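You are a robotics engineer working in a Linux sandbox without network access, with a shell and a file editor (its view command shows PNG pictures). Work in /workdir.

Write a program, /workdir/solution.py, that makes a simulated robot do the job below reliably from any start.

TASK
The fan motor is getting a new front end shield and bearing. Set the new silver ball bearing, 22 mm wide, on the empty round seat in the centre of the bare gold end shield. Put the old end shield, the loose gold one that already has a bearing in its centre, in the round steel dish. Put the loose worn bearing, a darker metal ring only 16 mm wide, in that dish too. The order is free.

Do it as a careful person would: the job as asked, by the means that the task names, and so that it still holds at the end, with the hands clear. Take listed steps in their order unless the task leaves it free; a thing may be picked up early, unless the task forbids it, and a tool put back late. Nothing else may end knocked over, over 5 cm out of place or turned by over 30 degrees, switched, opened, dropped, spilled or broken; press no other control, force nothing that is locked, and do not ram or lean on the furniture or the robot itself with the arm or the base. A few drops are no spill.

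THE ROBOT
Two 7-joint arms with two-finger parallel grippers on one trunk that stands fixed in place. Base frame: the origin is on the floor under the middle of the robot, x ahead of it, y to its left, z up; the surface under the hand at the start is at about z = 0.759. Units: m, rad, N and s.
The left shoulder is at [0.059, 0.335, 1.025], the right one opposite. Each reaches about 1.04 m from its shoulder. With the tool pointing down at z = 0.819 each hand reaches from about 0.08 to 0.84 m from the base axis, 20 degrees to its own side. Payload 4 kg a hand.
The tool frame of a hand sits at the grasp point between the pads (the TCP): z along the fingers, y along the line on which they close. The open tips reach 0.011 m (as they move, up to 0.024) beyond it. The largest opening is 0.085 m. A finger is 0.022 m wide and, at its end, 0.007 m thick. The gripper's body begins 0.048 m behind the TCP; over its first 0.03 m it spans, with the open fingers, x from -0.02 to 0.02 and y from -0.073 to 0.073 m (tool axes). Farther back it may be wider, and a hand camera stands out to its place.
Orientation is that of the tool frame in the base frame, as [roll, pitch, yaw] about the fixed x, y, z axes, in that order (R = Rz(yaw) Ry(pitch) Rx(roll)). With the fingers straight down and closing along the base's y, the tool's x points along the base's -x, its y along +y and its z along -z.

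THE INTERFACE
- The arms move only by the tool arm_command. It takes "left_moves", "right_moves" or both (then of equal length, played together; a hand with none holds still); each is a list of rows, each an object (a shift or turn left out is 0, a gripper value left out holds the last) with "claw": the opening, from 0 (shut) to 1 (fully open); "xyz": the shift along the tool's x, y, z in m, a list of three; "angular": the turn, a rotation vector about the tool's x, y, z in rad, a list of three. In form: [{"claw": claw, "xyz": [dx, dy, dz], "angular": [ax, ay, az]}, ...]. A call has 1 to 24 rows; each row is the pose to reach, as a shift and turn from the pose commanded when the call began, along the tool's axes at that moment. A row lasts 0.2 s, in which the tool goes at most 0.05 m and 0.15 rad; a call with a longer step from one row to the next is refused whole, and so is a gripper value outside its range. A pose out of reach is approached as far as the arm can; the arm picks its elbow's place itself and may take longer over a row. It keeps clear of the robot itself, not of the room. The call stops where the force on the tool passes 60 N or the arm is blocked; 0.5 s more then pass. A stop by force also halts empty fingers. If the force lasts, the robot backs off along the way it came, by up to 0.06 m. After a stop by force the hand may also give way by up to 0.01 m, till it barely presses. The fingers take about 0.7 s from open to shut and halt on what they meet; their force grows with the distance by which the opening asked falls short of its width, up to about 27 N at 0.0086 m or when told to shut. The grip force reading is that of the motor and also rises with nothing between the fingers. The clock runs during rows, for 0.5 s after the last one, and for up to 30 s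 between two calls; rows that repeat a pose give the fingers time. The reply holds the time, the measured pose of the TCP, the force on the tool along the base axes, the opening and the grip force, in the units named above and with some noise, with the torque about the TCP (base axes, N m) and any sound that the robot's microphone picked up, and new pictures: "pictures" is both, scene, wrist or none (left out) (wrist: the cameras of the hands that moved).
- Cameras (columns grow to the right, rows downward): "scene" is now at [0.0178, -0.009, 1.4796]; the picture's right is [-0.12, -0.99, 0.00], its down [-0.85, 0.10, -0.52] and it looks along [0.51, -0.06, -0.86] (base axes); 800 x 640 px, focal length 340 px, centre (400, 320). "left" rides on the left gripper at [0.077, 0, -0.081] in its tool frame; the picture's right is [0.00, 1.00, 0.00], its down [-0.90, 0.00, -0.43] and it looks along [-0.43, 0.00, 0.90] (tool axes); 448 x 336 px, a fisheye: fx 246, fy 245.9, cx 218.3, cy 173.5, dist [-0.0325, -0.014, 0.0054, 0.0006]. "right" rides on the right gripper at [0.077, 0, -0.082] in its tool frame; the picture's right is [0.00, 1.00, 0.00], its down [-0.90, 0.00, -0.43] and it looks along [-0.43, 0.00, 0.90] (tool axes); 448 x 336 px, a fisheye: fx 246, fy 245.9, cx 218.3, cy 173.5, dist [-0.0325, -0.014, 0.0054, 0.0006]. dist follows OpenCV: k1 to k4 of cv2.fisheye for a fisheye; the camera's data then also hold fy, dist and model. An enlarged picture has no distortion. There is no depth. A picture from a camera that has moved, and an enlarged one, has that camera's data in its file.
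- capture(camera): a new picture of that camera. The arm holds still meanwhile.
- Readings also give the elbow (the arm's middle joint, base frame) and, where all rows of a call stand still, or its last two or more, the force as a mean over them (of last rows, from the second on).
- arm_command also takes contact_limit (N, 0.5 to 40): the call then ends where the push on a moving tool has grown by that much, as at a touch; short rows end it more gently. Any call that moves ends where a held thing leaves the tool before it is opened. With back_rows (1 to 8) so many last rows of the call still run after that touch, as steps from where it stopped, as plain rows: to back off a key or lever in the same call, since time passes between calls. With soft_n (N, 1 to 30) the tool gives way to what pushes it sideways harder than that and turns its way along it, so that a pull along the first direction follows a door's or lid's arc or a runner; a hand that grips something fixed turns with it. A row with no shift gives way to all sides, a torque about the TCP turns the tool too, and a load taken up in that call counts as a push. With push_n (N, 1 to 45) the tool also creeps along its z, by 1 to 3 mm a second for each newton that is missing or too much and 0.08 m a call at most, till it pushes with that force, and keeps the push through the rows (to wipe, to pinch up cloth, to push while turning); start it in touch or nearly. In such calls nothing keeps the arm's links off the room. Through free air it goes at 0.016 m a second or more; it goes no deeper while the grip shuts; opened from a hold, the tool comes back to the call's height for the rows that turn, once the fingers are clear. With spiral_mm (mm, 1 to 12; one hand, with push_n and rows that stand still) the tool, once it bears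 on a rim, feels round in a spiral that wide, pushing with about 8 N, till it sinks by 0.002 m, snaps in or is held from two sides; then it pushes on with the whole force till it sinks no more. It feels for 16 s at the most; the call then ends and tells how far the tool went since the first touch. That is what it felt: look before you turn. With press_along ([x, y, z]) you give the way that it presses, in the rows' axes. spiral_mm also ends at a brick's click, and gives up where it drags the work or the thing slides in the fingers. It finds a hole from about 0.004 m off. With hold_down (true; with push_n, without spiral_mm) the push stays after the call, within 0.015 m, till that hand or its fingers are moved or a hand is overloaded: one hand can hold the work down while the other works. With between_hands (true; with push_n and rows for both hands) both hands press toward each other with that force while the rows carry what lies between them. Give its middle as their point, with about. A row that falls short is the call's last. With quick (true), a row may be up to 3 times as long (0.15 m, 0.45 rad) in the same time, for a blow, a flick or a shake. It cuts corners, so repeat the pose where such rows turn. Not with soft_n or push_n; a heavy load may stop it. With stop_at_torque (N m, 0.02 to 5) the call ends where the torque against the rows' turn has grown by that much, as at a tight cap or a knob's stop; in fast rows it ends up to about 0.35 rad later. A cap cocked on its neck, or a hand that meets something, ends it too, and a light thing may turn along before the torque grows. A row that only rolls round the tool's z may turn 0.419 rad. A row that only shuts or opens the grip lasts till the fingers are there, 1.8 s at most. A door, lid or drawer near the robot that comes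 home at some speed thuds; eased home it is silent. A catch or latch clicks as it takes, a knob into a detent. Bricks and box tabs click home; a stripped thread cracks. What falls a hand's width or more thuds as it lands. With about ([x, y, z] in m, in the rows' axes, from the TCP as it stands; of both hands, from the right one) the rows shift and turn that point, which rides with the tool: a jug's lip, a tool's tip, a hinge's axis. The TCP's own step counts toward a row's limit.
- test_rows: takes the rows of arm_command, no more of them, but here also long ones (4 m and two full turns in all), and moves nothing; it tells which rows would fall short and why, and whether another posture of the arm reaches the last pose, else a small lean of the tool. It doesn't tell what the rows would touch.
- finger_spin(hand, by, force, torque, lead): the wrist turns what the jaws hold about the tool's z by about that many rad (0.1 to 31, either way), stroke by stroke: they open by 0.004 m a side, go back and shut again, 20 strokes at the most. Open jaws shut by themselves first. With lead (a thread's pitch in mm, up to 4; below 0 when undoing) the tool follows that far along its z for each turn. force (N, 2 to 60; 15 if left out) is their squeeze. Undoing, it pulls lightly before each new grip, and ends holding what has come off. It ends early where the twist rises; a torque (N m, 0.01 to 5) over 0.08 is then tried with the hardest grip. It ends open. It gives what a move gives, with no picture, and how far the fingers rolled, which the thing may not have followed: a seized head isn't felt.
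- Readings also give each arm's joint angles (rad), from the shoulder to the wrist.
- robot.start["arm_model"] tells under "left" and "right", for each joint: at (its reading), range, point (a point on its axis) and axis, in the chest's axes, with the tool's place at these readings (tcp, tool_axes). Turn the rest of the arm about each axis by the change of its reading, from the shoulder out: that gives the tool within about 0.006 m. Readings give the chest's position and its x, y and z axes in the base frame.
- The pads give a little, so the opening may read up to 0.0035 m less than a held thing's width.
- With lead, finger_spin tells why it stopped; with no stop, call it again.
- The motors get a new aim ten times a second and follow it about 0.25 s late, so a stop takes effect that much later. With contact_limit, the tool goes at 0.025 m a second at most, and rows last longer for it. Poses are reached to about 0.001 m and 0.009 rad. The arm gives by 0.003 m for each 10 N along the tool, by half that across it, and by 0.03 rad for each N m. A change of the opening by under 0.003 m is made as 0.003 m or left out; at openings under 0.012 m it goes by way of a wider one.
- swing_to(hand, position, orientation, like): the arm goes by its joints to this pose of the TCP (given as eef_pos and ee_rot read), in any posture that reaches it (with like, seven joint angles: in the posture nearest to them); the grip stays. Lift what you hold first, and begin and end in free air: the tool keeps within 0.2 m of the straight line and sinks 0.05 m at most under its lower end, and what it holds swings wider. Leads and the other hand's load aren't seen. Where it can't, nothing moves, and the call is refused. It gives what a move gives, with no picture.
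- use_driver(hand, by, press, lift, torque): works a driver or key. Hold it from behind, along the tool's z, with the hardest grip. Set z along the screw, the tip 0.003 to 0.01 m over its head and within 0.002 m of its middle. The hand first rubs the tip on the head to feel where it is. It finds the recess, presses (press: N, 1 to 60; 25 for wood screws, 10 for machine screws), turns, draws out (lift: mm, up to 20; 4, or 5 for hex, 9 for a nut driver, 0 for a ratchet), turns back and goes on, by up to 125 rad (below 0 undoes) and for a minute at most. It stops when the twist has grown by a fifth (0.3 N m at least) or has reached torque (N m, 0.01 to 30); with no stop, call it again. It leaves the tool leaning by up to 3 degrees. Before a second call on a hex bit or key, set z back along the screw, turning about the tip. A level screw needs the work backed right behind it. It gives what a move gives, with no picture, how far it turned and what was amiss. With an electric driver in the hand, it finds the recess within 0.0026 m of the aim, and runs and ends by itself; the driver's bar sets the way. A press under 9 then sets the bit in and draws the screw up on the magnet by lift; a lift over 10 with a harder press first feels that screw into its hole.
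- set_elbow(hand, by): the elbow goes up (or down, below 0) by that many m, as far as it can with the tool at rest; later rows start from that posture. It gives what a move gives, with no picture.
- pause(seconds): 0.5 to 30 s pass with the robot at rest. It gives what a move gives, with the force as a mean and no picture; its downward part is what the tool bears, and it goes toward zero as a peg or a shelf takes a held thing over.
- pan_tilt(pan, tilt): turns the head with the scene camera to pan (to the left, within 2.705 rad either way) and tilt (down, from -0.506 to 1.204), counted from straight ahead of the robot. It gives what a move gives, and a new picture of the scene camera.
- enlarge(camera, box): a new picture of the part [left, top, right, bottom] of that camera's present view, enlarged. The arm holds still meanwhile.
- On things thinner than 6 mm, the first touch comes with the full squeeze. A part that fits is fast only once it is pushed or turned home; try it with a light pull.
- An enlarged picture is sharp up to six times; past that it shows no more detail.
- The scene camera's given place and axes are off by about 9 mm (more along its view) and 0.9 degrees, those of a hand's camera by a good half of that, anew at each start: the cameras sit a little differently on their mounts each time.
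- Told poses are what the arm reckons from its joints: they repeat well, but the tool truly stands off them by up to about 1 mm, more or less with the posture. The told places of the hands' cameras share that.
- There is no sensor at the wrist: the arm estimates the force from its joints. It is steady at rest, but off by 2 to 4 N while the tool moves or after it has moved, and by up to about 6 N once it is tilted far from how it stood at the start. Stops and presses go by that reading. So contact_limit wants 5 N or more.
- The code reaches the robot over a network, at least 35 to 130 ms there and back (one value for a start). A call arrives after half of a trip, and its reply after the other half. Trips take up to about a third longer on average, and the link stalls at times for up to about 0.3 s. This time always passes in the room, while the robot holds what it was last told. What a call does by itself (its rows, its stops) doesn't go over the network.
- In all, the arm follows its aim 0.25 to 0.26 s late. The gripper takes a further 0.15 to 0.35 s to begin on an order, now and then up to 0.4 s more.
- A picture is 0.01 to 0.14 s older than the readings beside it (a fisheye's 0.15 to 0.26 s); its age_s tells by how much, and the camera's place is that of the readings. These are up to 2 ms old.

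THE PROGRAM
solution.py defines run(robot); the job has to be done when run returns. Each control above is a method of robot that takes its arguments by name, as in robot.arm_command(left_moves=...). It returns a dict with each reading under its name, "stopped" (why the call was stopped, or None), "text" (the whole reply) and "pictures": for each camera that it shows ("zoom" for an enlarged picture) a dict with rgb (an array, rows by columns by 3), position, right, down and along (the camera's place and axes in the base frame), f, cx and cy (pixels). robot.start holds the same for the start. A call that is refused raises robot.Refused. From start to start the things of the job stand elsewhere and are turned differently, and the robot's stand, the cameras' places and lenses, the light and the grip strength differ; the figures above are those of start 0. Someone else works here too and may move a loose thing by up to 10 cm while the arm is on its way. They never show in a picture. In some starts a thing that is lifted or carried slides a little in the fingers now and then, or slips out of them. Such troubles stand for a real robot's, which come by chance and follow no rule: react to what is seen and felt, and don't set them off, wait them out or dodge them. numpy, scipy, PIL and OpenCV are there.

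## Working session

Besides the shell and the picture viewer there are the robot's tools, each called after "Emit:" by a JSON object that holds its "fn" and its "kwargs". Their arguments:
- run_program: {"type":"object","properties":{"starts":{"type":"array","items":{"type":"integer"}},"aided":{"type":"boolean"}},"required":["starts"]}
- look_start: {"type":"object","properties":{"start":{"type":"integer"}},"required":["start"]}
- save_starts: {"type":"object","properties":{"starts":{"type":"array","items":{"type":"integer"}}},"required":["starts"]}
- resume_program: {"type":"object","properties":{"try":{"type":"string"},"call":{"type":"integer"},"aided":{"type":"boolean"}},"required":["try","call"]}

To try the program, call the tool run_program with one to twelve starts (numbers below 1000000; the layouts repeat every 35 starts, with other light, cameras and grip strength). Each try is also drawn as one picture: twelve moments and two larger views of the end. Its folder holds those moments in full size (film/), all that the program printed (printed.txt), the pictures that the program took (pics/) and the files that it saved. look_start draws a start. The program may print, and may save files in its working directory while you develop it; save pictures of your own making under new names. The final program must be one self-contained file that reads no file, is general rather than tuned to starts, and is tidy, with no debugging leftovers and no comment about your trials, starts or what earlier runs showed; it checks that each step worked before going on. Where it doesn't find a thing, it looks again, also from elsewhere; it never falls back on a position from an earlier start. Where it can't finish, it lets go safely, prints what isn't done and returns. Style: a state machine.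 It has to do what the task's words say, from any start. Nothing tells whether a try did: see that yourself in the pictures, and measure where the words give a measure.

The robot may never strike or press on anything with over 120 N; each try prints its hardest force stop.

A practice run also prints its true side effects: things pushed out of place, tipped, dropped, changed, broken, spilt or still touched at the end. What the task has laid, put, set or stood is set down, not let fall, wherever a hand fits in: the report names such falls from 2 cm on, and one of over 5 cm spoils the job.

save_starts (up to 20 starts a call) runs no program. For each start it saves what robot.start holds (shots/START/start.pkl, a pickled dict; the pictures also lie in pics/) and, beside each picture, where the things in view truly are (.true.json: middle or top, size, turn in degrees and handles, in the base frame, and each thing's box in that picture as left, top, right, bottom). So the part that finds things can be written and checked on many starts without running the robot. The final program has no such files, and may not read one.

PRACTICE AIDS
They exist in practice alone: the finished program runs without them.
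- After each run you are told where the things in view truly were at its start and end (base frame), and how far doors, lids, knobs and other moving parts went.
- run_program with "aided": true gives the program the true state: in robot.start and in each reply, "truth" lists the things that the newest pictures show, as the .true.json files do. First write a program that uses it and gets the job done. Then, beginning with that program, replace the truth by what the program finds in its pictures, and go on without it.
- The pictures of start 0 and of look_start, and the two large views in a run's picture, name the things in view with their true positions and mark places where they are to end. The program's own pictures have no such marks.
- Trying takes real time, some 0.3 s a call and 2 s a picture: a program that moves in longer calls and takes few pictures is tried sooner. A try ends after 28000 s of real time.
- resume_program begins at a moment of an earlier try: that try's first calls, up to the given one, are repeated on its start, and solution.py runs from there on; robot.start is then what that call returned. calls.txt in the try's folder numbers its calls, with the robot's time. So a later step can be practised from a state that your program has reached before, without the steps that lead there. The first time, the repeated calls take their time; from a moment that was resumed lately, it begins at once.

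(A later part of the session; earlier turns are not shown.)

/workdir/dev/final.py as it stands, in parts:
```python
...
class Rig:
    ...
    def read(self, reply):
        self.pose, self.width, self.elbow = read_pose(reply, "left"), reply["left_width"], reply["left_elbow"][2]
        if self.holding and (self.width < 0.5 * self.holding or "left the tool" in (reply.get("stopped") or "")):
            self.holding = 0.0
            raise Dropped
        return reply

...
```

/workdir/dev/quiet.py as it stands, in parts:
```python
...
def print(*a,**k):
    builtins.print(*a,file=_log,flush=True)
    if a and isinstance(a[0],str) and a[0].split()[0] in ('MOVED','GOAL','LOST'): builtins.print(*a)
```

Emit:
{"fn": "run_program", "kwargs": {"starts": [129,130,131,132,133,134,135,136,137,138,139,153]}}

```text
start 129: the program ran to its end; ended at 213 s after 127 calls; force stops 0; side effects: none; picture: runs/028_start129/film.png
truly, at the start (base frame, m): worn bearing middle [0.769, 0.187, 0.763], turned 13.0 degrees; steel parts dish middle [0.665, -0.12, 0.781], turned -90.0 degrees; front end shield middle [0.79, 0.101, 0.772], turned -38.0 degrees; dish top [0.665, -0.12, 0.774], turned -90.0 degrees; new ball bearing middle [0.652, 0.175, 0.763], turned 51.0 degrees; bearing seat top [0.645, 0.08, 0.767], turned -90.0 degrees; plain yoke clamp middle [0.718, -0.021, 0.763], turned 22.0 degrees; steel-bushed yoke clamp middle [0.782, -0.254, 0.763], turned -40.0 degrees; cross-head screwdriver middle [0.855, -0.172, 0.771], turned 43.0 degrees; bare end shield middle [0.645, 0.08, 0.772], turned -90.0 degrees; meter switch middle [0.666, -0.51, 0.782], turned to 0.0 degrees (shut 0.0, open 90.0)
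truly, at the end (base frame, m): worn bearing middle [0.697, -0.143, 0.777], turned -15.0 degrees; steel parts dish middle [0.665, -0.12, 0.781], turned -90.0 degrees; front end shield middle [0.659, -0.109, 0.786], turned -35.0 degrees; dish top [0.665, -0.12, 0.774], turned -90.0 degrees; new ball bearing middle [0.645, 0.079, 0.771], turned 43.0 degrees; bearing seat top [0.645, 0.079, 0.767], turned -89.0 degrees
truly, parts that move: meter switch turns from 0 (shut) to 90 (open) degrees: 0 at the start, 0 to 0 on the way, 0 at the end; left front guard clip turns from 0 (shut) to 90 (open) degrees: 90 at the start, 90 to 90 on the way, 90 at the end; right front guard clip turns from 0 (shut) to 90 (open) degrees: 90 at the start, 90 to 90 on the way, 90 at the end; rotor shaft turns from 0 (shut) to 360 (open) degrees: 0 at the start, 0 to 0 on the way, 0 at the end
cal:Non gra:wor gra:old gra:new t213 seat off 0.1

start 130: the program ran to its end; ended at 207 s after 127 calls; force stops 0; side effects: none; picture: runs/028_start130/film.png
truly, at the start (base frame, m): worn bearing middle [0.727, 0.192, 0.763], turned -90.0 degrees; steel parts dish middle [0.615, -0.12, 0.781], turned -90.0 degrees; front end shield middle [0.74, 0.101, 0.772], turned -38.0 degrees; dish top [0.615, -0.12, 0.774], turned -90.0 degrees; new ball bearing middle [0.565, 0.179, 0.763], turned -117.0 degrees; bearing seat top [0.586, 0.096, 0.767], turned -155.0 degrees; bare end shield middle [0.586, 0.096, 0.772], turned -155.0 degrees; left front guard clip middle [0.748, 0.292, 0.838], turned to 90.0 degrees (shut 0.0, open 90.0); plain yoke clamp middle [0.668, -0.021, 0.763], turned 22.0 degrees; steel-bushed yoke clamp middle [0.732, -0.254, 0.763], turned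 -40.0 degrees; motor cover middle [0.814, 0.236, 0.865], turned -3.0 degrees; cross-head screwdriver middle [0.805, -0.172, 0.771], turned 43.0 degrees; green motor lead middle [0.816, -0.104, 0.768]; base cap middle [0.826, -0.221, 0.764], turned -90.0 degrees; motor cowl middle [0.851, 0.205, 0.815], turned -95.0 degrees; meter switch middle [0.616, -0.51, 0.782], turned to 0.0 degrees (shut 0.0, open 90.0)
truly, at the end (base frame, m): worn bearing middle [0.638, -0.14, 0.777], turned -116.0 degrees; steel parts dish middle [0.615, -0.12, 0.781], turned -90.0 degrees; front end shield middle [0.602, -0.109, 0.786], turned -40.0 degrees; dish top [0.615, -0.12, 0.774], turned -90.0 degrees; new ball bearing middle [0.585, 0.096, 0.771], turned -126.0 degrees; bearing seat top [0.585, 0.096, 0.767], turned -155.0 degrees; meter switch middle [0.616, -0.51, 0.782], turned to 0.0 degrees (shut 0.0, open 90.0); left front guard clip middle [0.748, 0.292, 0.838], turned to 90.0 degrees (shut 0.0, open 90.0)
truly, parts that move: left front guard clip turns from 0 (shut) to 90 (open) degrees: 90 at the start, 90 to 90 on the way, 90 at the end; meter switch turns from 0 (shut) to 90 (open) degrees: 0 at the start, 0 to 0 on the way, 0 at the end; right front guard clip turns from 0 (shut) to 90 (open) degrees: 90 at the start, 90 to 90 on the way, 90 at the end; rotor shaft turns from 0 (shut) to 360 (open) degrees: 0 at the start, 0 to 0 on the way, 0 at the end
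cal:Non gra:wor gra:old gra:new t207 seat off 0.0

start 131: the program ran to its end; ended at 207 s after 127 calls; force stops 0; side effects: none; picture: runs/028_start131/film.png
truly, at the start (base frame, m): worn bearing middle [0.727, 0.142, 0.763], turned -90.0 degrees; steel parts dish middle [0.615, -0.17, 0.781], turned -90.0 degrees; front end shield middle [0.74, 0.051, 0.772], turned -38.0 degrees; dish top [0.615, -0.17, 0.774], turned -90.0 degrees; new ball bearing middle [0.601, 0.134, 0.763], turned 23.0 degrees; bearing seat top [0.589, 0.041, 0.767], turned -110.0 degrees; bare end shield middle [0.589, 0.041, 0.772], turned -110.0 degrees; left front guard clip middle [0.748, 0.242, 0.838], turned to 90.0 degrees (shut 0.0, open 90.0); motor cover middle [0.814, 0.186, 0.865], turned -3.0 degrees; plain yoke clamp middle [0.668, -0.071, 0.763], turned 22.0 degrees; motor cowl middle [0.851, 0.155, 0.815], turned -95.0 degrees; right front guard clip middle [0.854, 0.072, 0.815], turned to 90.0 degrees (shut 0.0, open 90.0); rear fan guard middle [0.889, 0.21, 0.835], turned -89.0 degrees; fan yoke middle [0.887, 0.207, 0.817], turned -52.0 degrees; fan propeller middle [0.936, 0.146, 0.841], turned -28.0 degrees
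truly, at the end (base frame, m): worn bearing middle [0.644, -0.195, 0.777], turned -150.0 degrees; steel parts dish middle [0.615, -0.17, 0.781], turned -90.0 degrees; front end shield middle [0.606, -0.162, 0.786], turned -42.0 degrees; dish top [0.615, -0.17, 0.774], turned -90.0 degrees; new ball bearing middle [0.588, 0.041, 0.771], turned 15.0 degrees; bearing seat top [0.588, 0.041, 0.767], turned -111.0 degrees; meter switch middle [0.616, -0.56, 0.782], turned to 0.0 degrees (shut 0.0, open 90.0)
truly, parts that move: left front guard clip turns from 0 (shut) to 90 (open) degrees: 90 at the start, 90 to 90 on the way, 90 at the end; right front guard clip turns from 0 (shut) to 90 (open) degrees: 90 at the start, 90 to 90 on the way, 90 at the end; meter switch turns from 0 (shut) to 90 (open) degrees: 0 at the start, 0 to 0 on the way, 0 at the end; rotor shaft turns from 0 (shut) to 360 (open) degrees: 0 at the start, 0 to 0 on the way, 0 at the end
cal:Non gra:wor gra:old gra:new t207 seat off 0.2

start 132: the program ran to its end; ended at 222 s after 124 calls; force stops 0; side effects: none; picture: runs/028_start132/film.png
truly, at the start (base frame, m): worn bearing middle [0.723, 0.109, 0.763], turned -2.0 degrees; steel parts dish middle [0.611, -0.301, 0.781], turned -83.0 degrees; front end shield middle [0.74, 0.001, 0.772], turned -38.0 degrees; dish top [0.611, -0.301, 0.774], turned -83.0 degrees; new ball bearing middle [0.576, 0.083, 0.763], turned 180.0 degrees; bearing seat top [0.608, -0.012, 0.767], turned 87.0 degrees; plain yoke clamp middle [0.668, -0.121, 0.763], turned 22.0 degrees; steel-bushed yoke clamp middle [0.732, -0.354, 0.763], turned -40.0 degrees; bare end shield middle [0.608, -0.012, 0.772], turned 87.0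 degrees; cross-head screwdriver middle [0.805, -0.272, 0.771], turned 43.0 degrees
truly, at the end (base frame, m): worn bearing middle [0.637, -0.329, 0.777], turned -65.0 degrees; steel parts dish middle [0.611, -0.301, 0.781], turned -83.0 degrees; front end shield middle [0.604, -0.291, 0.786], turned -49.0 degrees; dish top [0.611, -0.301, 0.774], turned -83.0 degrees; new ball bearing middle [0.607, -0.012, 0.771], turned 163.0 degrees; bearing seat top [0.607, -0.012, 0.767], turned 87.0 degrees
truly, parts that move: left front guard clip turns from 0 (shut) to 90 (open) degrees: 90 at the start, 90 to 90 on the way, 90 at the end; right front guard clip turns from 0 (shut) to 90 (open) degrees: 90 at the start, 90 to 90 on the way, 90 at the end; rotor shaft turns from 0 (shut) to 360 (open) degrees: 0 at the start, 0 to 0 on the way, 0 at the end; meter switch turns from 0 (shut) to 90 (open) degrees: 0 at the start, 0 to 0 on the way, 0 at the end
cal:Non gra:wor gra:old gra:new t222 seat off 0.1

start 133: the program ran to its end; ended at 219 s after 130 calls; force stops 0; side effects: none; picture: runs/028_start133/film.png
truly, at the start (base frame, m): steel parts dish middle [0.665, -0.17, 0.781], turned -90.0 degrees; front end shield middle [0.79, 0.051, 0.772], turned -38.0 degrees; dish top [0.665, -0.17, 0.774], turned -90.0 degrees; new ball bearing middle [0.65, 0.119, 0.763], turned -176.0 degrees; bearing seat top [0.638, 0.043, 0.767], turned 164.0 degrees; bare end shield middle [0.638, 0.043, 0.772], turned 164.0 degrees
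truly, at the end (base frame, m): worn bearing middle [0.694, -0.195, 0.777], turned 14.0 degrees; steel parts dish middle [0.665, -0.17, 0.781], turned -90.0 degrees; front end shield middle [0.656, -0.163, 0.786], turned -40.0 degrees; dish top [0.665, -0.17, 0.774], turned -90.0 degrees; new ball bearing middle [0.638, 0.043, 0.771], turned 177.0 degrees; bearing seat top [0.638, 0.043, 0.767], turned 164.0 degrees
truly, parts that move: left front guard clip turns from 0 (shut) to 90 (open) degrees: 90 at the start, 90 to 90 on the way, 90 at the end; right front guard clip turns from 0 (shut) to 90 (open) degrees: 90 at the start, 90 to 90 on the way, 90 at the end; rotor shaft turns from 0 (shut) to 360 (open) degrees: 0 at the start, 0 to 0 on the way, 0 at the end
cal:Non gra:wor gra:old gra:new t219 seat off 0.2

start 134: the program ran to its end; ended at 222 s after 128 calls; force stops 0; side effects: none; picture: runs/028_start134/film.png
truly, at the start (base frame, m): worn bearing middle [0.764, 0.107, 0.763], turned -159.0 degrees; steel parts dish middle [0.665, -0.22, 0.781], turned -90.0 degrees; front end shield middle [0.79, 0.001, 0.772], turned -38.0 degrees; dish top [0.665, -0.22, 0.774], turned -90.0 degrees; new ball bearing middle [0.64, 0.082, 0.763], turned 46.0 degrees; bearing seat top [0.645, -0.02, 0.767], turned -90.0 degrees; bare end shield middle [0.645, -0.02, 0.772], turned -90.0 degrees; plain yoke clamp middle [0.718, -0.121, 0.763], turned 22.0 degrees
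truly, at the end (base frame, m): worn bearing middle [0.643, -0.2, 0.777], turned 178.0 degrees; steel parts dish middle [0.665, -0.22, 0.781], turned -90.0 degrees; front end shield middle [0.68, -0.234, 0.786], turned -43.0 degrees; dish top [0.665, -0.22, 0.774], turned -90.0 degrees; new ball bearing middle [0.646, -0.021, 0.771], turned 39.0 degrees; bearing seat top [0.646, -0.021, 0.767], turned -90.0 degrees
truly, parts that move: right front guard clip turns from 0 (shut) to 90 (open) degrees: 90 at the start, 90 to 90 on the way, 90 at the end; rotor shaft turns from 0 (shut) to 360 (open) degrees: 0 at the start, 0 to 0 on the way, 0 at the end
cal:Non gra:wor gra:old gra:new t222 seat off 0.1

start 135: the program ran to its end; ended at 259 s after 146 calls; force stops 0; side effects: none; picture: runs/028_start135/film.png
truly, at the start (base frame, m): worn bearing middle [0.727, 0.192, 0.763], turned -90.0 degrees; steel parts dish middle [0.603, -0.159, 0.781], turned 1.0 degrees; front end shield middle [0.74, 0.101, 0.772], turned -38.0 degrees; dish top [0.603, -0.159, 0.774], turned 1.0 degrees; new ball bearing middle [0.61, 0.18, 0.763], turned -90.0 degrees; bearing seat top [0.582, 0.089, 0.767], turned 95.0 degrees; steel-bushed yoke clamp middle [0.732, -0.254, 0.763], turned -40.0 degrees; plain yoke clamp middle [0.668, -0.021, 0.763], turned 22.0 degrees; left front guard clip middle [0.748, 0.292, 0.838], turned to 90.0 degrees (shut 0.0, open 90.0); bare end shield middle [0.582, 0.089, 0.772], turned 95.0 degrees; cross-head screwdriver middle [0.805, -0.172, 0.771], turned 43.0 degrees; motor cover middle [0.814, 0.236, 0.865], turned -3.0 degrees; meter switch middle [0.616, -0.51, 0.782], turned to 0.0 degrees (shut 0.0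, open 90.0); base cap middle [0.826, -0.221, 0.764], turned -90.0 degrees; green motor lead middle [0.816, -0.104, 0.768]; neon mains tester middle [0.842, -0.282, 0.767], turned -177.0 degrees
truly, at the end (base frame, m): worn bearing middle [0.632, -0.185, 0.777], turned -120.0 degrees; steel parts dish middle [0.603, -0.159, 0.781], turned 1.0 degrees; front end shield middle [0.595, -0.151, 0.786], turned -43.0 degrees; dish top [0.603, -0.159, 0.774], turned 1.0 degrees; new ball bearing middle [0.584, 0.088, 0.771], turned -30.0 degrees; bearing seat top [0.584, 0.088, 0.767], turned 95.0 degrees; meter switch middle [0.616, -0.51, 0.782], turned to 0.0 degrees (shut 0.0, open 90.0); left front guard clip middle [0.748, 0.292, 0.838], turned to 90.0 degrees (shut 0.0, open 90.0)
truly, parts that move: left front guard clip turns from 0 (shut) to 90 (open) degrees: 90 at the start, 90 to 90 on the way, 90 at the end; meter switch turns from 0 (shut) to 90 (open) degrees: 0 at the start, 0 to 0 on the way, 0 at the end; right front guard clip turns from 0 (shut) to 90 (open) degrees: 90 at the start, 90 to 90 on the way, 90 at the end; rotor shaft turns from 0 (shut) to 360 (open) degrees: 0 at the start, 0 to 0 on the way, 0 at the end
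cal:Non gra:wor gra:old gra:new Dropped(set_down#105) gra:new t259 seat off 0.1

start 136: the program ran to its end; ended at 213 s after 132 calls; force stops 0; side effects: none; picture: runs/028_start136/film.png
truly, at the start (base frame, m): steel parts dish middle [0.716, -0.2, 0.781], turned -101.0 degrees; front end shield middle [0.84, 0.051, 0.772], turned -38.0 degrees; dish top [0.716, -0.2, 0.774], turned -101.0 degrees; new ball bearing middle [0.7, 0.118, 0.763], turned -148.0 degrees; bearing seat top [0.687, 0.038, 0.767], turned 56.0 degrees; bare end shield middle [0.687, 0.038, 0.772], turned 56.0 degrees
truly, at the end (base frame, m): worn bearing middle [0.747, -0.223, 0.777], turned -126.0 degrees; steel parts dish middle [0.716, -0.2, 0.781], turned -101.0 degrees; front end shield middle [0.712, -0.19, 0.786], turned -38.0 degrees; dish top [0.716, -0.2, 0.774], turned -101.0 degrees; new ball bearing middle [0.686, 0.039, 0.771], turned -156.0 degrees; bearing seat top [0.686, 0.039, 0.767], turned 56.0 degrees
truly, parts that move: right front guard clip turns from 0 (shut) to 90 (open) degrees: 90 at the start, 90 to 90 on the way, 90 at the end; rotor shaft turns from 0 (shut) to 360 (open) degrees: 0 at the start, 0 to 0 on the way, 0 at the end
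cal:Non gra:wor gra:old gra:new t213 seat off 0.1

start 137: the program ran to its end; ended at 218 s after 125 calls; force stops 0; side effects: none; picture: runs/028_start137/film.png
truly, at the start (base frame, m): worn bearing middle [0.777, 0.192, 0.763], turned -90.0 degrees; steel parts dish middle [0.665, -0.12, 0.781], turned -90.0 degrees; front end shield middle [0.79, 0.101, 0.772], turned -38.0 degrees; dish top [0.665, -0.12, 0.774], turned -90.0 degrees; new ball bearing middle [0.681, 0.191, 0.763], turned -11.0 degrees; bearing seat top [0.658, 0.097, 0.767], turned -150.0 degrees; bare end shield middle [0.658, 0.097, 0.772], turned -150.0 degrees; left front guard clip middle [0.798, 0.292, 0.838], turned to 90.0 degrees (shut 0.0, open 90.0); plain yoke clamp middle [0.718, -0.021, 0.763], turned 22.0 degrees; motor cover middle [0.864, 0.236, 0.865], turned -3.0 degrees
truly, at the end (base frame, m): worn bearing middle [0.697, -0.144, 0.777], turned -114.0 degrees; steel parts dish middle [0.665, -0.12, 0.781], turned -90.0 degrees; front end shield middle [0.657, -0.113, 0.786], turned -38.0 degrees; dish top [0.665, -0.12, 0.774], turned -90.0 degrees; new ball bearing middle [0.657, 0.098, 0.771], turned -19.0 degrees; bearing seat top [0.657, 0.098, 0.767], turned -150.0 degrees
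truly, parts that move: left front guard clip turns from 0 (shut) to 90 (open) degrees: 90 at the start, 90 to 90 on the way, 90 at the end; right front guard clip turns from 0 (shut) to 90 (open) degrees: 90 at the start, 90 to 90 on the way, 90 at the end; rotor shaft turns from 0 (shut) to 360 (open) degrees: 0 at the start, 0 to 0 on the way, 0 at the end
cal:Non gra:wor gra:old gra:new t218 seat off 0.1

start 138: the program ran to its end; ended at 211 s after 125 calls; force stops 0; side effects: none; picture: runs/028_start138/film.png
truly, at the start (base frame, m): steel parts dish middle [0.715, -0.22, 0.781], turned -90.0 degrees; front end shield middle [0.84, 0.001, 0.772], turned -38.0 degrees; dish top [0.715, -0.22, 0.774], turned -90.0 degrees; new ball bearing middle [0.673, 0.08, 0.763], turned 133.0 degrees; bearing seat top [0.688, -0.019, 0.767], turned 96.0 degrees
truly, at the end (base frame, m): worn bearing middle [0.729, -0.248, 0.777], turned -59.0 degrees; steel parts dish middle [0.715, -0.22, 0.781], turned -90.0 degrees; front end shield middle [0.701, -0.207, 0.786], turned -39.0 degrees; dish top [0.715, -0.22, 0.774], turned -90.0 degrees; new ball bearing middle [0.688, -0.02, 0.771], turned 127.0 degrees; bearing seat top [0.688, -0.02, 0.767], turned 97.0 degrees
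truly, parts that move: right front guard clip turns from 0 (shut) to 90 (open) degrees: 90 at the start, 90 to 90 on the way, 90 at the end; rotor shaft turns from 0 (shut) to 360 (open) degrees: 0 at the start, 0 to 0 on the way, 0 at the end
cal:Non gra:wor gra:old gra:new t211 seat off 0.1

start 139: the program ran to its end; ended at 212 s after 124 calls; force stops 0; side effects: none; picture: runs/028_start139/film.png
truly, at the start (base frame, m): worn bearing middle [0.759, 0.183, 0.763], turned -137.0 degrees; steel parts dish middle [0.673, -0.18, 0.781], turned -85.0 degrees; front end shield middle [0.79, 0.101, 0.772], turned -38.0 degrees; dish top [0.673, -0.18, 0.774], turned -85.0 degrees; new ball bearing middle [0.682, 0.171, 0.763], turned -13.0 degrees; bearing seat top [0.66, 0.084, 0.767], turned -139.0 degrees; bare end shield middle [0.66, 0.084, 0.772], turned -139.0 degrees; left front guard clip middle [0.798, 0.292, 0.838], turned to 90.0 degrees (shut 0.0, open 90.0); steel-bushed yoke clamp middle [0.782, -0.254, 0.763], turned -40.0 degrees; meter switch middle [0.666, -0.51, 0.782], turned to 0.0 degrees (shut 0.0, open 90.0); plain yoke clamp middle [0.718, -0.021, 0.763], turned 22.0 degrees; cross-head screwdriver middle [0.855, -0.172, 0.771], turned 43.0 degrees; motor cover middle [0.864, 0.236, 0.865], turned -3.0 degrees
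truly, at the end (base frame, m): worn bearing middle [0.697, -0.2, 0.777], turned 176.0 degrees; steel parts dish middle [0.673, -0.18, 0.781], turned -85.0 degrees; front end shield middle [0.66, -0.167, 0.786], turned -41.0 degrees; dish top [0.673, -0.18, 0.774], turned -85.0 degrees; new ball bearing middle [0.659, 0.084, 0.771], turned -8.0 degrees; bearing seat top [0.659, 0.084, 0.767], turned -139.0 degrees
truly, parts that move: left front guard clip turns from 0 (shut) to 90 (open) degrees: 90 at the start, 90 to 90 on the way, 90 at the end; meter switch turns from 0 (shut) to 90 (open) degrees: 0 at the start, 0 to 0 on the way, 0 at the end; right front guard clip turns from 0 (shut) to 90 (open) degrees: 90 at the start, 90 to 90 on the way, 90 at the end; rotor shaft turns from 0 (shut) to 360 (open) degrees: 0 at the start, 0 to 0 on the way, 0 at the end
cal:Non gra:wor gra:old gra:new t212 seat off 0.2

start 153: the program ran to its end; ended at 207 s after 128 calls; force stops 0; side effects: none; picture: runs/028_start153/film.png
truly, at the start (base frame, m): worn bearing middle [0.727, 0.142, 0.763], turned -90.0 degrees; steel parts dish middle [0.615, -0.17, 0.781], turned -90.0 degrees; front end shield middle [0.74, 0.051, 0.772], turned -38.0 degrees; dish top [0.615, -0.17, 0.774], turned -90.0 degrees; new ball bearing middle [0.609, 0.112, 0.763], turned -168.0 degrees; bearing seat top [0.595, 0.03, 0.767], turned -90.0 degrees; steel-bushed yoke clamp middle [0.732, -0.304, 0.763], turned -40.0 degrees; plain yoke clamp middle [0.668, -0.071, 0.763], turned 22.0 degrees; cross-head screwdriver middle [0.805, -0.222, 0.771], turned 43.0 degrees; bare end shield middle [0.595, 0.03, 0.772], turned -90.0 degrees; meter switch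 middle [0.616, -0.56, 0.782], turned to 0.0 degrees (shut 0.0, open 90.0); left front guard clip middle [0.748, 0.242, 0.838], turned to 90.0 degrees (shut 0.0, open 90.0); base cap middle [0.826, -0.271, 0.764], turned -90.0 degrees; green motor lead middle [0.816, -0.154, 0.768]
truly, at the end (base frame, m): worn bearing middle [0.64, -0.19, 0.777], turned 175.0 degrees; steel parts dish middle [0.615, -0.17, 0.781], turned -90.0 degrees; front end shield middle [0.603, -0.156, 0.786], turned -42.0 degrees; dish top [0.615, -0.17, 0.774], turned -90.0 degrees; new ball bearing middle [0.594, 0.03, 0.771], turned -176.0 degrees; bearing seat top [0.594, 0.03, 0.767], turned -90.0 degrees; meter switch middle [0.616, -0.56, 0.782], turned to 0.0 degrees (shut 0.0, open 90.0)
truly, parts that move: meter switch turns from 0 (shut) to 90 (open) degrees: 0 at the start, 0 to 0 on the way, 0 at the end; left front guard clip turns from 0 (shut) to 90 (open) degrees: 90 at the start, 90 to 90 on the way, 90 at the end; right front guard clip turns from 0 (shut) to 90 (open) degrees: 90 at the start, 90 to 90 on the way, 90 at the end; rotor shaft turns from 0 (shut) to 360 (open) degrees: 0 at the start, 0 to 0 on the way, 0 at the end
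cal:Non gra:wor gra:old gra:new t207 seat off 0.3
```

```bash
cd /workdir && cat dev/lg.sh; grep -n "==\|plan\|hold\|!!" runs/028_start135/log.txt | sed -n 28,70p; echo; sed -n '/#100 /,/#112 /p' runs/028_start135/log.txt | cut -c1-220; echo; grep -n "==\|plan\|hold\|!!" runs/028_start134/log.txt | head -40
```

```text
#!/bin/bash
# lg.sh run from to  (call numbers)
awk -v a=$2 -v b=$3 '{ if (match($0,/#[0-9]+/)) n=substr($0,RSTART+1,RLENGTH-1)+0; if (n>=a && n<=b) print }' /workdir/runs/$1/log.txt | sed 's/stopped in row/STOP/; s/(left hand): the force on the tool changed.*//; s/  */ /g' | grep -v "^== CHOOSE" | cut -c1-190
116:== CHOOSE worn bearing t165 #84
117:== INSPECT new bearing t165 #84
124:== GRASP new bearing t172 #90
125:   grasp plan new bearing w 0.022 cost 3.0 open 0.036 [0.6094 0.1794 0.7864] tilt 2 az -16
134:== CARRY new bearing t187 #98
135:   release plan new bearing cost 8.3 open 0.032 [0.5813 0.0885 0.7936] tilt 2 az -25
139:== SET_DOWN new bearing t190 #101
141:   hold [ 0.4  0.3 27.4] q0.99 slant 0.9 
142:   release plan new bearing cost 6.8 open 0.032 [0.5804 0.0894 0.7946] tilt 2 az -25
145:   !! Dropped ()
146:== RECOVER new bearing t194 #105
148:== CHOOSE new bearing t195 #106
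149:== INSPECT new bearing t195 #106
155:== GRASP new bearing t200 #111
156:   grasp plan new bearing w 0.022 cost 17.3 open 0.036 [0.5834 0.089  0.7949] tilt 2 az -93
165:== CARRY new bearing t218 #119
166:   release plan new bearing cost 13.2 open 0.032 [0.5903 0.0846 0.7939] tilt 2 az -25
170:== SET_DOWN new bearing t223 #122
172:   hold [-9.8 -0.  26.9] q0.97 slant 0.4 
173:   release plan new bearing cost 10.1 open 0.032 [0.5911 0.0846 0.7945] tilt 2 az -25
179:== CHOOSE new bearing t231 #129
180:== INSPECT new bearing t231 #129
186:== CHOOSE new bearing t236 #134
187:== INSPECT worn bearing t236 #134
193:== CHOOSE worn bearing t242 #139
194:== INSPECT old end shield t242 #139
200:== CHOOSE old end shield t246 #144
201:== LEAVE old end shield t246 #144


1:== PREPARE None t0 #0
5:== SURVEY None t12 #3
18:== CALIBRATE None t17 #9
31:== CHOOSE None t66 #21
32:== INSPECT worn bearing t66 #21
39:== GRASP worn bearing t76 #27
40:   grasp plan worn bearing w 0.016 cost 5.1 open 0.030 [0.7586 0.1088 0.7871] tilt 33 az -18
51:== CARRY worn bearing t90 #37
52:   release plan worn bearing cost 1.3 open 0.026 [ 0.69   -0.2422  0.8011] tilt 33 az -42
56:== SET_DOWN worn bearing t96 #40
58:   hold [-8.6  0.4 25.3] q0.85 slant 8.5 
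59:   release plan worn bearing cost 6.8 open 0.026 [ 0.6419 -0.198   0.8006] tilt 25 az -42
66:== CHOOSE worn bearing t107 #48
67:== INSPECT worn bearing t107 #48
73:== CHOOSE worn bearing t111 #53
74:== INSPECT old end shield t111 #53
81:== GRASP old end shield t118 #59
82:   grasp plan old end shield w 0.070 cost 14.8 open 0.085 [0.7884 0.0029 0.7896] tilt 37 az -38
90:== CARRY old end shield t130 #66
91:   release plan old end shield cost 3.3 open 0.080 [ 0.6781 -0.2317  0.8036] tilt 37 az -42
95:== SET_DOWN old end shield t135 #69
97:   hold [-15.4   0.4  24.6] q0.86 slant 0.3 
98:   release plan old end shield cost 3.1 open 0.080 [ 0.6785 -0.2313  0.8029] tilt 37 az -42
106:== CHOOSE old end shield t146 #78
107:== INSPECT old end shield t146 #78
113:== CHOOSE old end shield t151 #83
114:== INSPECT worn bearing t151 #83
120:== CHOOSE worn bearing t161 #88
121:== INSPECT new bearing t161 #88
128:== GRASP new bearing t168 #94
129:   grasp plan new bearing w 0.022 cost 3.0 open 0.036 [0.6388 0.0826 0.7864] tilt 2 az -24
137:== CARRY new bearing t182 #101
138:   release plan new bearing cost 8.3 open 0.032 [ 0.6441 -0.0194  0.7936] tilt 2 az -31
142:== SET_DOWN new bearing t185 #104
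144:   hold [ 0.1 -0.  25.9] q0.99 slant 0.7 
145:   release plan new bearing cost 8.2 open 0.032 [ 0.6439 -0.0191  0.7938] tilt 2 az -31
151:== CHOOSE new bearing t195 #111
152:== INSPECT new bearing t195 #111
158:== CHOOSE new bearing t199 #116
159:== INSPECT worn bearing t199 #116
```

View /workdir/runs/028_start135/film.png

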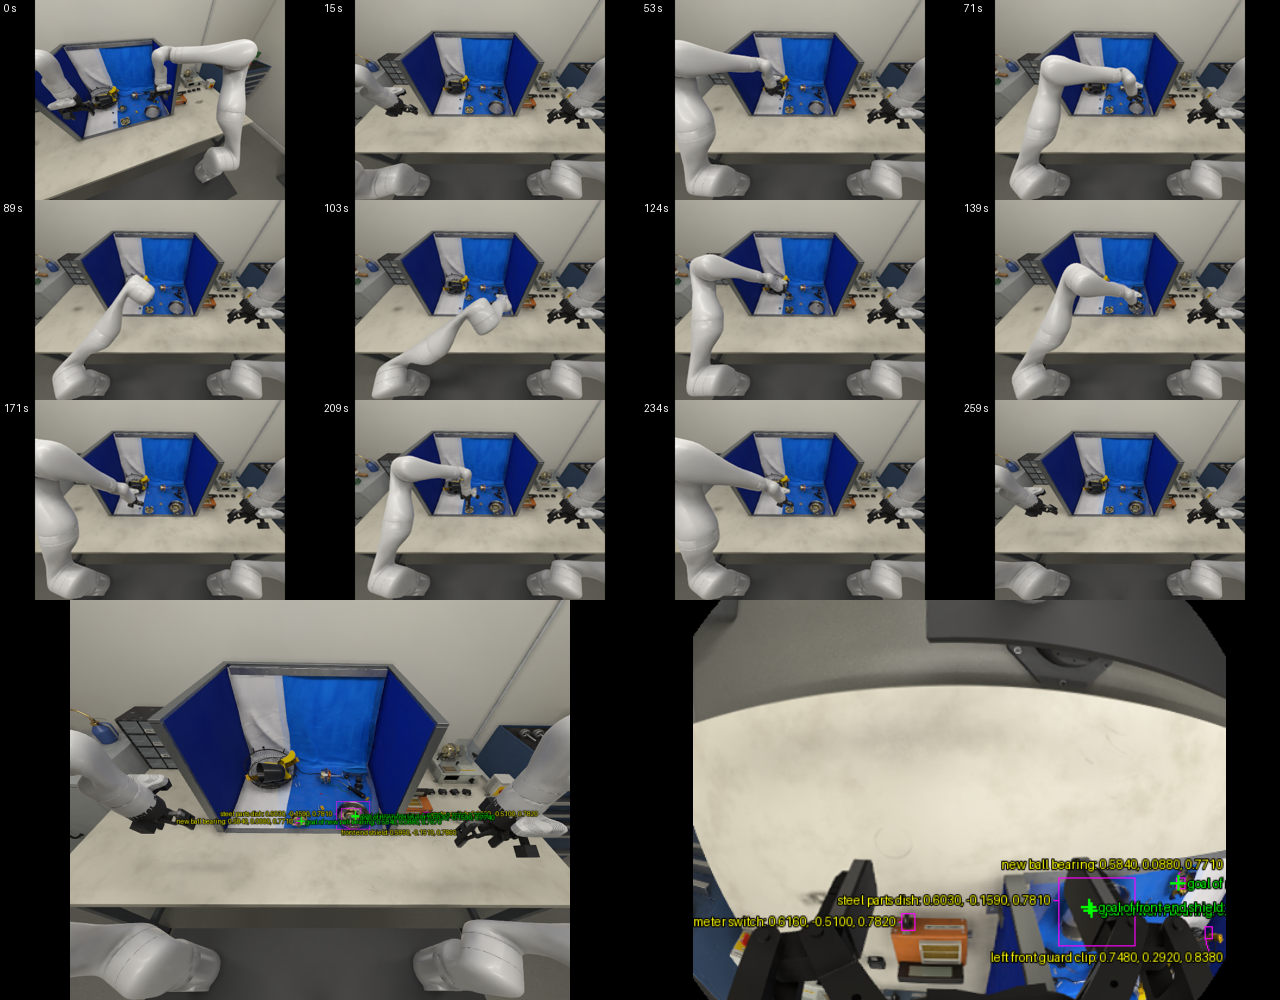

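```bash
cd /workdir && dev/lg.sh 028_start135 90 130; grep -n "^10[3-6]" runs/028_start135/calls.txt | cut -c1-400
```

```text
== GRASP new bearing t172 #90
 grasp plan new bearing w 0.022 cost 3.0 open 0.036 [0.6094 0.1794 0.7864] tilt 2 az -16
 #91 t177.4 arm 7 [0.6091 0.1792 0.84 ] rot [-0.04 -0.27] w 0.0365 f [-1. -2. -0.] q6 0.94 el [0.34 0.25 1.32] 
 #92 t179.9 arm 9 8 [0.6085 0.1799 0.7988] rot [-0.04 -0.28] w 0.0365 f [-2. 0. 2.] q6 0.84 el [0.36 0.25 1.31] 
 view v094 left [0.61 0.179 0.767] 0.023
 see new bearing [0.6101 0.1793 0.76 ] q1.00 sl0 
 #95 t183.0 arm 5 8 [0.609 0.1796 0.7854] rot [-0.03 -0.28] w 0.0365 f [-1. -0. 0.] q6 0.83 el [0.37 0.24 1.3 ] 
 #96 t183.8 arm 1 [0.6092 0.1798 0.7869] rot [-0.04 -0.28] w 0.0365 f [-1. -1. -0.] q6 0.81 el [0.37 0.25 1.3 ] 
 #97 t185.4 arm 3 [0.609 0.1798 0.7871] rot [-0.04 -0.28] w 0.0211 f [-1. -1. 0.] q6 0.81 el [0.37 0.25 1.3 ] 
 #98 t186.8 arm 4 [0.609 0.1798 0.8233] rot [-0.04 -0.28] w 0.0211 f [-0. 1. 1.] q6 0.89 el [0.35 0.25 1.32] 
== CARRY new bearing t187 #98
 release plan new bearing cost 8.3 open 0.032 [0.5813 0.0885 0.7936] tilt 2 az -25
 #99 t188.5 arm 5 [0.5813 0.0879 0.8226] rot [-0.04 -0.44] w 0.0211 f [-1. 0. -0.] q6 0.92 el [0.34 0.2 1.31] 
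 view v101 left [0.582 0.088 0.784] 0.065
 see bare end shield [0.5819 0.0888 0.76 ] q0.79 sl0 
== SET_DOWN new bearing t190 #101
 view v103 left [0.582 0.088 0.804] 0.023
 hold [ 0.4 0.3 27.4] q0.99 slant 0.9 
 release plan new bearing cost 6.8 open 0.032 [0.5804 0.0894 0.7946] tilt 2 az -25
 #104 t192.0 arm 1 [0.5818 0.0892 0.8247] rot [-0.04 -0.44] w 0.0211 f [ 0. -0. -1.] q6 0.91 el [0.34 0.2 1.32] 
 #105 t193.9 arm 5 8 [0.5793 0.0898 0.8025] rot [-0.04 -0.44] w 0.0 f [-2. -1. 0.] q6 0.86 el [0.34 0.2 1.31] STOP 5 (left hand): the held thing left the tool; the commanded pose is now the 
 !! Dropped ()
== RECOVER new bearing t194 #105
 #106 t195.1 arm 3 [0.5795 0.0897 0.845 ] rot [-0.04 -0.44] w 0.0 f [-2. 0. 2.] q6 0.95 el [0.33 0.21 1.32] 
== INSPECT new bearing t195 #106
 #107 t197.5 arm 8 [0.5497 0.1029 0.8957] rot [-0.45 -0.44] w 0.0851 f [-3. -0. -0.] q6 0.31 el [0.23 0.26 1.4 ] 
 view v109 left [0.582 0.089 0.784] 0.085
 see bare end shield [0.5826 0.0883 0.76 ] q0.93 sl0 
 view v111 left [0.581 0.089 0.767] 0.036
 see new bearing [0.5839 0.0975 0.7682] q0.91 sl0 
== GRASP new bearing t200 #111
 grasp plan new bearing w 0.022 cost 17.3 open 0.036 [0.5834 0.089 0.7949] tilt 2 az -93
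 #112 t209.1 arm 16 [0.5842 0.0888 0.8474] rot [-0.04 -1.63] w 0.0365 f [-2. -0. 0.] q6 1.04 el [0.37 0.27 1.31] 
 #113 t211.3 arm 8 8 [0.5833 0.0894 0.8079] rot [-0.03 -1.62] w 0.0365 f [-3. 0. -0.] q6 0.96 el [0.38 0.26 1.29] 
 view v115 left [0.584 0.097 0.775] 0.023
 see new bearing [0.5839 0.0973 0.7682] q0.99 sl0 
 #116 t214.6 arm 5 8 [0.5827 0.0887 0.7945] rot [-0.04 -1.62] w 0.0365 f [-2. -0. 0.] q6 0.93 el [0.38 0.26 1.28] 
 #117 t215.5 arm 1 [0.5835 0.089 0.7949] rot [-0.04 -1.62] w 0.0365 f [-3. 0. 0.] q6 0.93 el [0.38 0.26 1.28] 
 #118 t217.1 arm 3 [0.5839 0.0883 0.7953] rot [-0.04 -1.62] w 0.0221 f [-2. 1. 0.] q6 0.93 el [0.38 0.26 1.29] 
 #119 t218.3 arm 3 [0.5831 0.0889 0.8233] rot [-0.04 -1.62] w 0.0221 f [-1. -1. 2.] q6 0.99 el [0.37 0.27 1.3 ] 
== CARRY new bearing t218 #119
 release plan new bearing cost 13.2 open 0.032 [0.5903 0.0846 0.7939] tilt 2 az -25
 #120 t221.6 arm 13 [0.5904 0.0837 0.824 ] rot [-0.04 -0.44] w 0.0221 f [-1. 0. 1.] q6 0.94 el [0.35 0.21 1.31] 
 view v122 left [0.583 0.088 0.784] 0.065
 see bare end shield [0.5832 0.0886 0.76 ] q0.77 sl0 
== SET_DOWN new bearing t223 #122
 view v124 left [0.583 0.088 0.804] 0.023
 hold [-9.8 -0. 26.9] q0.97 slant 0.4 
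 release plan new bearing cost 10.1 open 0.032 [0.5911 0.0846 0.7945] tilt 2 az -25
 #125 t225.0 arm 1 [0.5909 0.0856 0.8239] rot [-0.04 -0.44] w 0.0221 f [-1. -0. 1.] q6 0.94 el [0.35 0.21 1.31] 
 #126 t226.6 arm 5 8 [0.5914 0.0844 0.8028] rot [-0.04 -0.44] w 0.0221 f [-2. -1. 2.] q6 0.91 el [0.35 0.2 1.3 ] 
 #127 t228.8 arm 11 6 [0.5915 0.0843 0.7948] rot [-0.04 -0.44] w 0.0221 f [-2. -0. 3.] q6 0.89 el [0.36 0.2 1.29] STOP 8 
 #128 t230.2 arm 3 [0.5915 0.0843 0.7947] rot [-0.04 -0.44] w 0.0312 f [-2. 0. 2.] q6 0.89 el [0.36 0.2 1.29] 
 #129 t231.4 arm 3 [0.5912 0.0847 0.8246] rot [-0.04 -0.44] w 0.0317 f [-3. -0. 2.] q6 0.95 el [0.35 0.21 1.31] 
== INSPECT new bearing t231 #129
 #130 t233.8 arm 9 [0.552 0.102 0.8945] rot [-0.45 -0.44] w 0.0851 f [-2. 1. 1.] q6 0.31 el [0.24 0.26 1.4 ] 
 view v132 left [0.583 0.089 0.784] 0.085
 see bare end shield [0.5846 0.0869 0.76 ] q0.93 sl0 
 view v134 left [0.584 0.088 0.775] 0.036
 see new bearing [0.5845 0.0869 0.7672] q1.00 sl0 
103:103 191.1 s enlarge
104:104 192.0 s arm_command
105:105 193.9 s arm_command
106:106 195.1 s arm_command
```

```bash
cd /workdir && awk 'length>120 {print FILENAME": "FNR": "length}' dev/p?_*.py; python3 -m pyflakes dev/final.py 2>&1 | head; python3 - <<'E'
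import re,ast
s=open('dev/final.py').read()
t=ast.parse(s)
names=set()
for n in ast.walk(t):
    if isinstance(n,(ast.FunctionDef,ast.ClassDef)): names.add(n.name)
    if isinstance(n,ast.Name) and isinstance(n.ctx,ast.Store): names.add(n.id)
    if isinstance(n,ast.Attribute) and isinstance(n.ctx,ast.Store): names.add(n.attr)
    if isinstance(n,ast.alias): names.add(n.asname or n.name)
    if isinstance(n,ast.arg): names.add(n.arg)
for k in sorted(names):
    c=len(re.findall(r'\b'+re.escape(k)+r'\b',s))
    if c<2: print(k,c)
E
```

```text
python3.13: No module named pyflakes
__matmul__ 1
calibrate 1
choose 1
inspect 1
lay_aside 1
let_go 1
nudge 1
prepare 1
recover 1
search 1
set_down 1
survey 1
untwist 1
```

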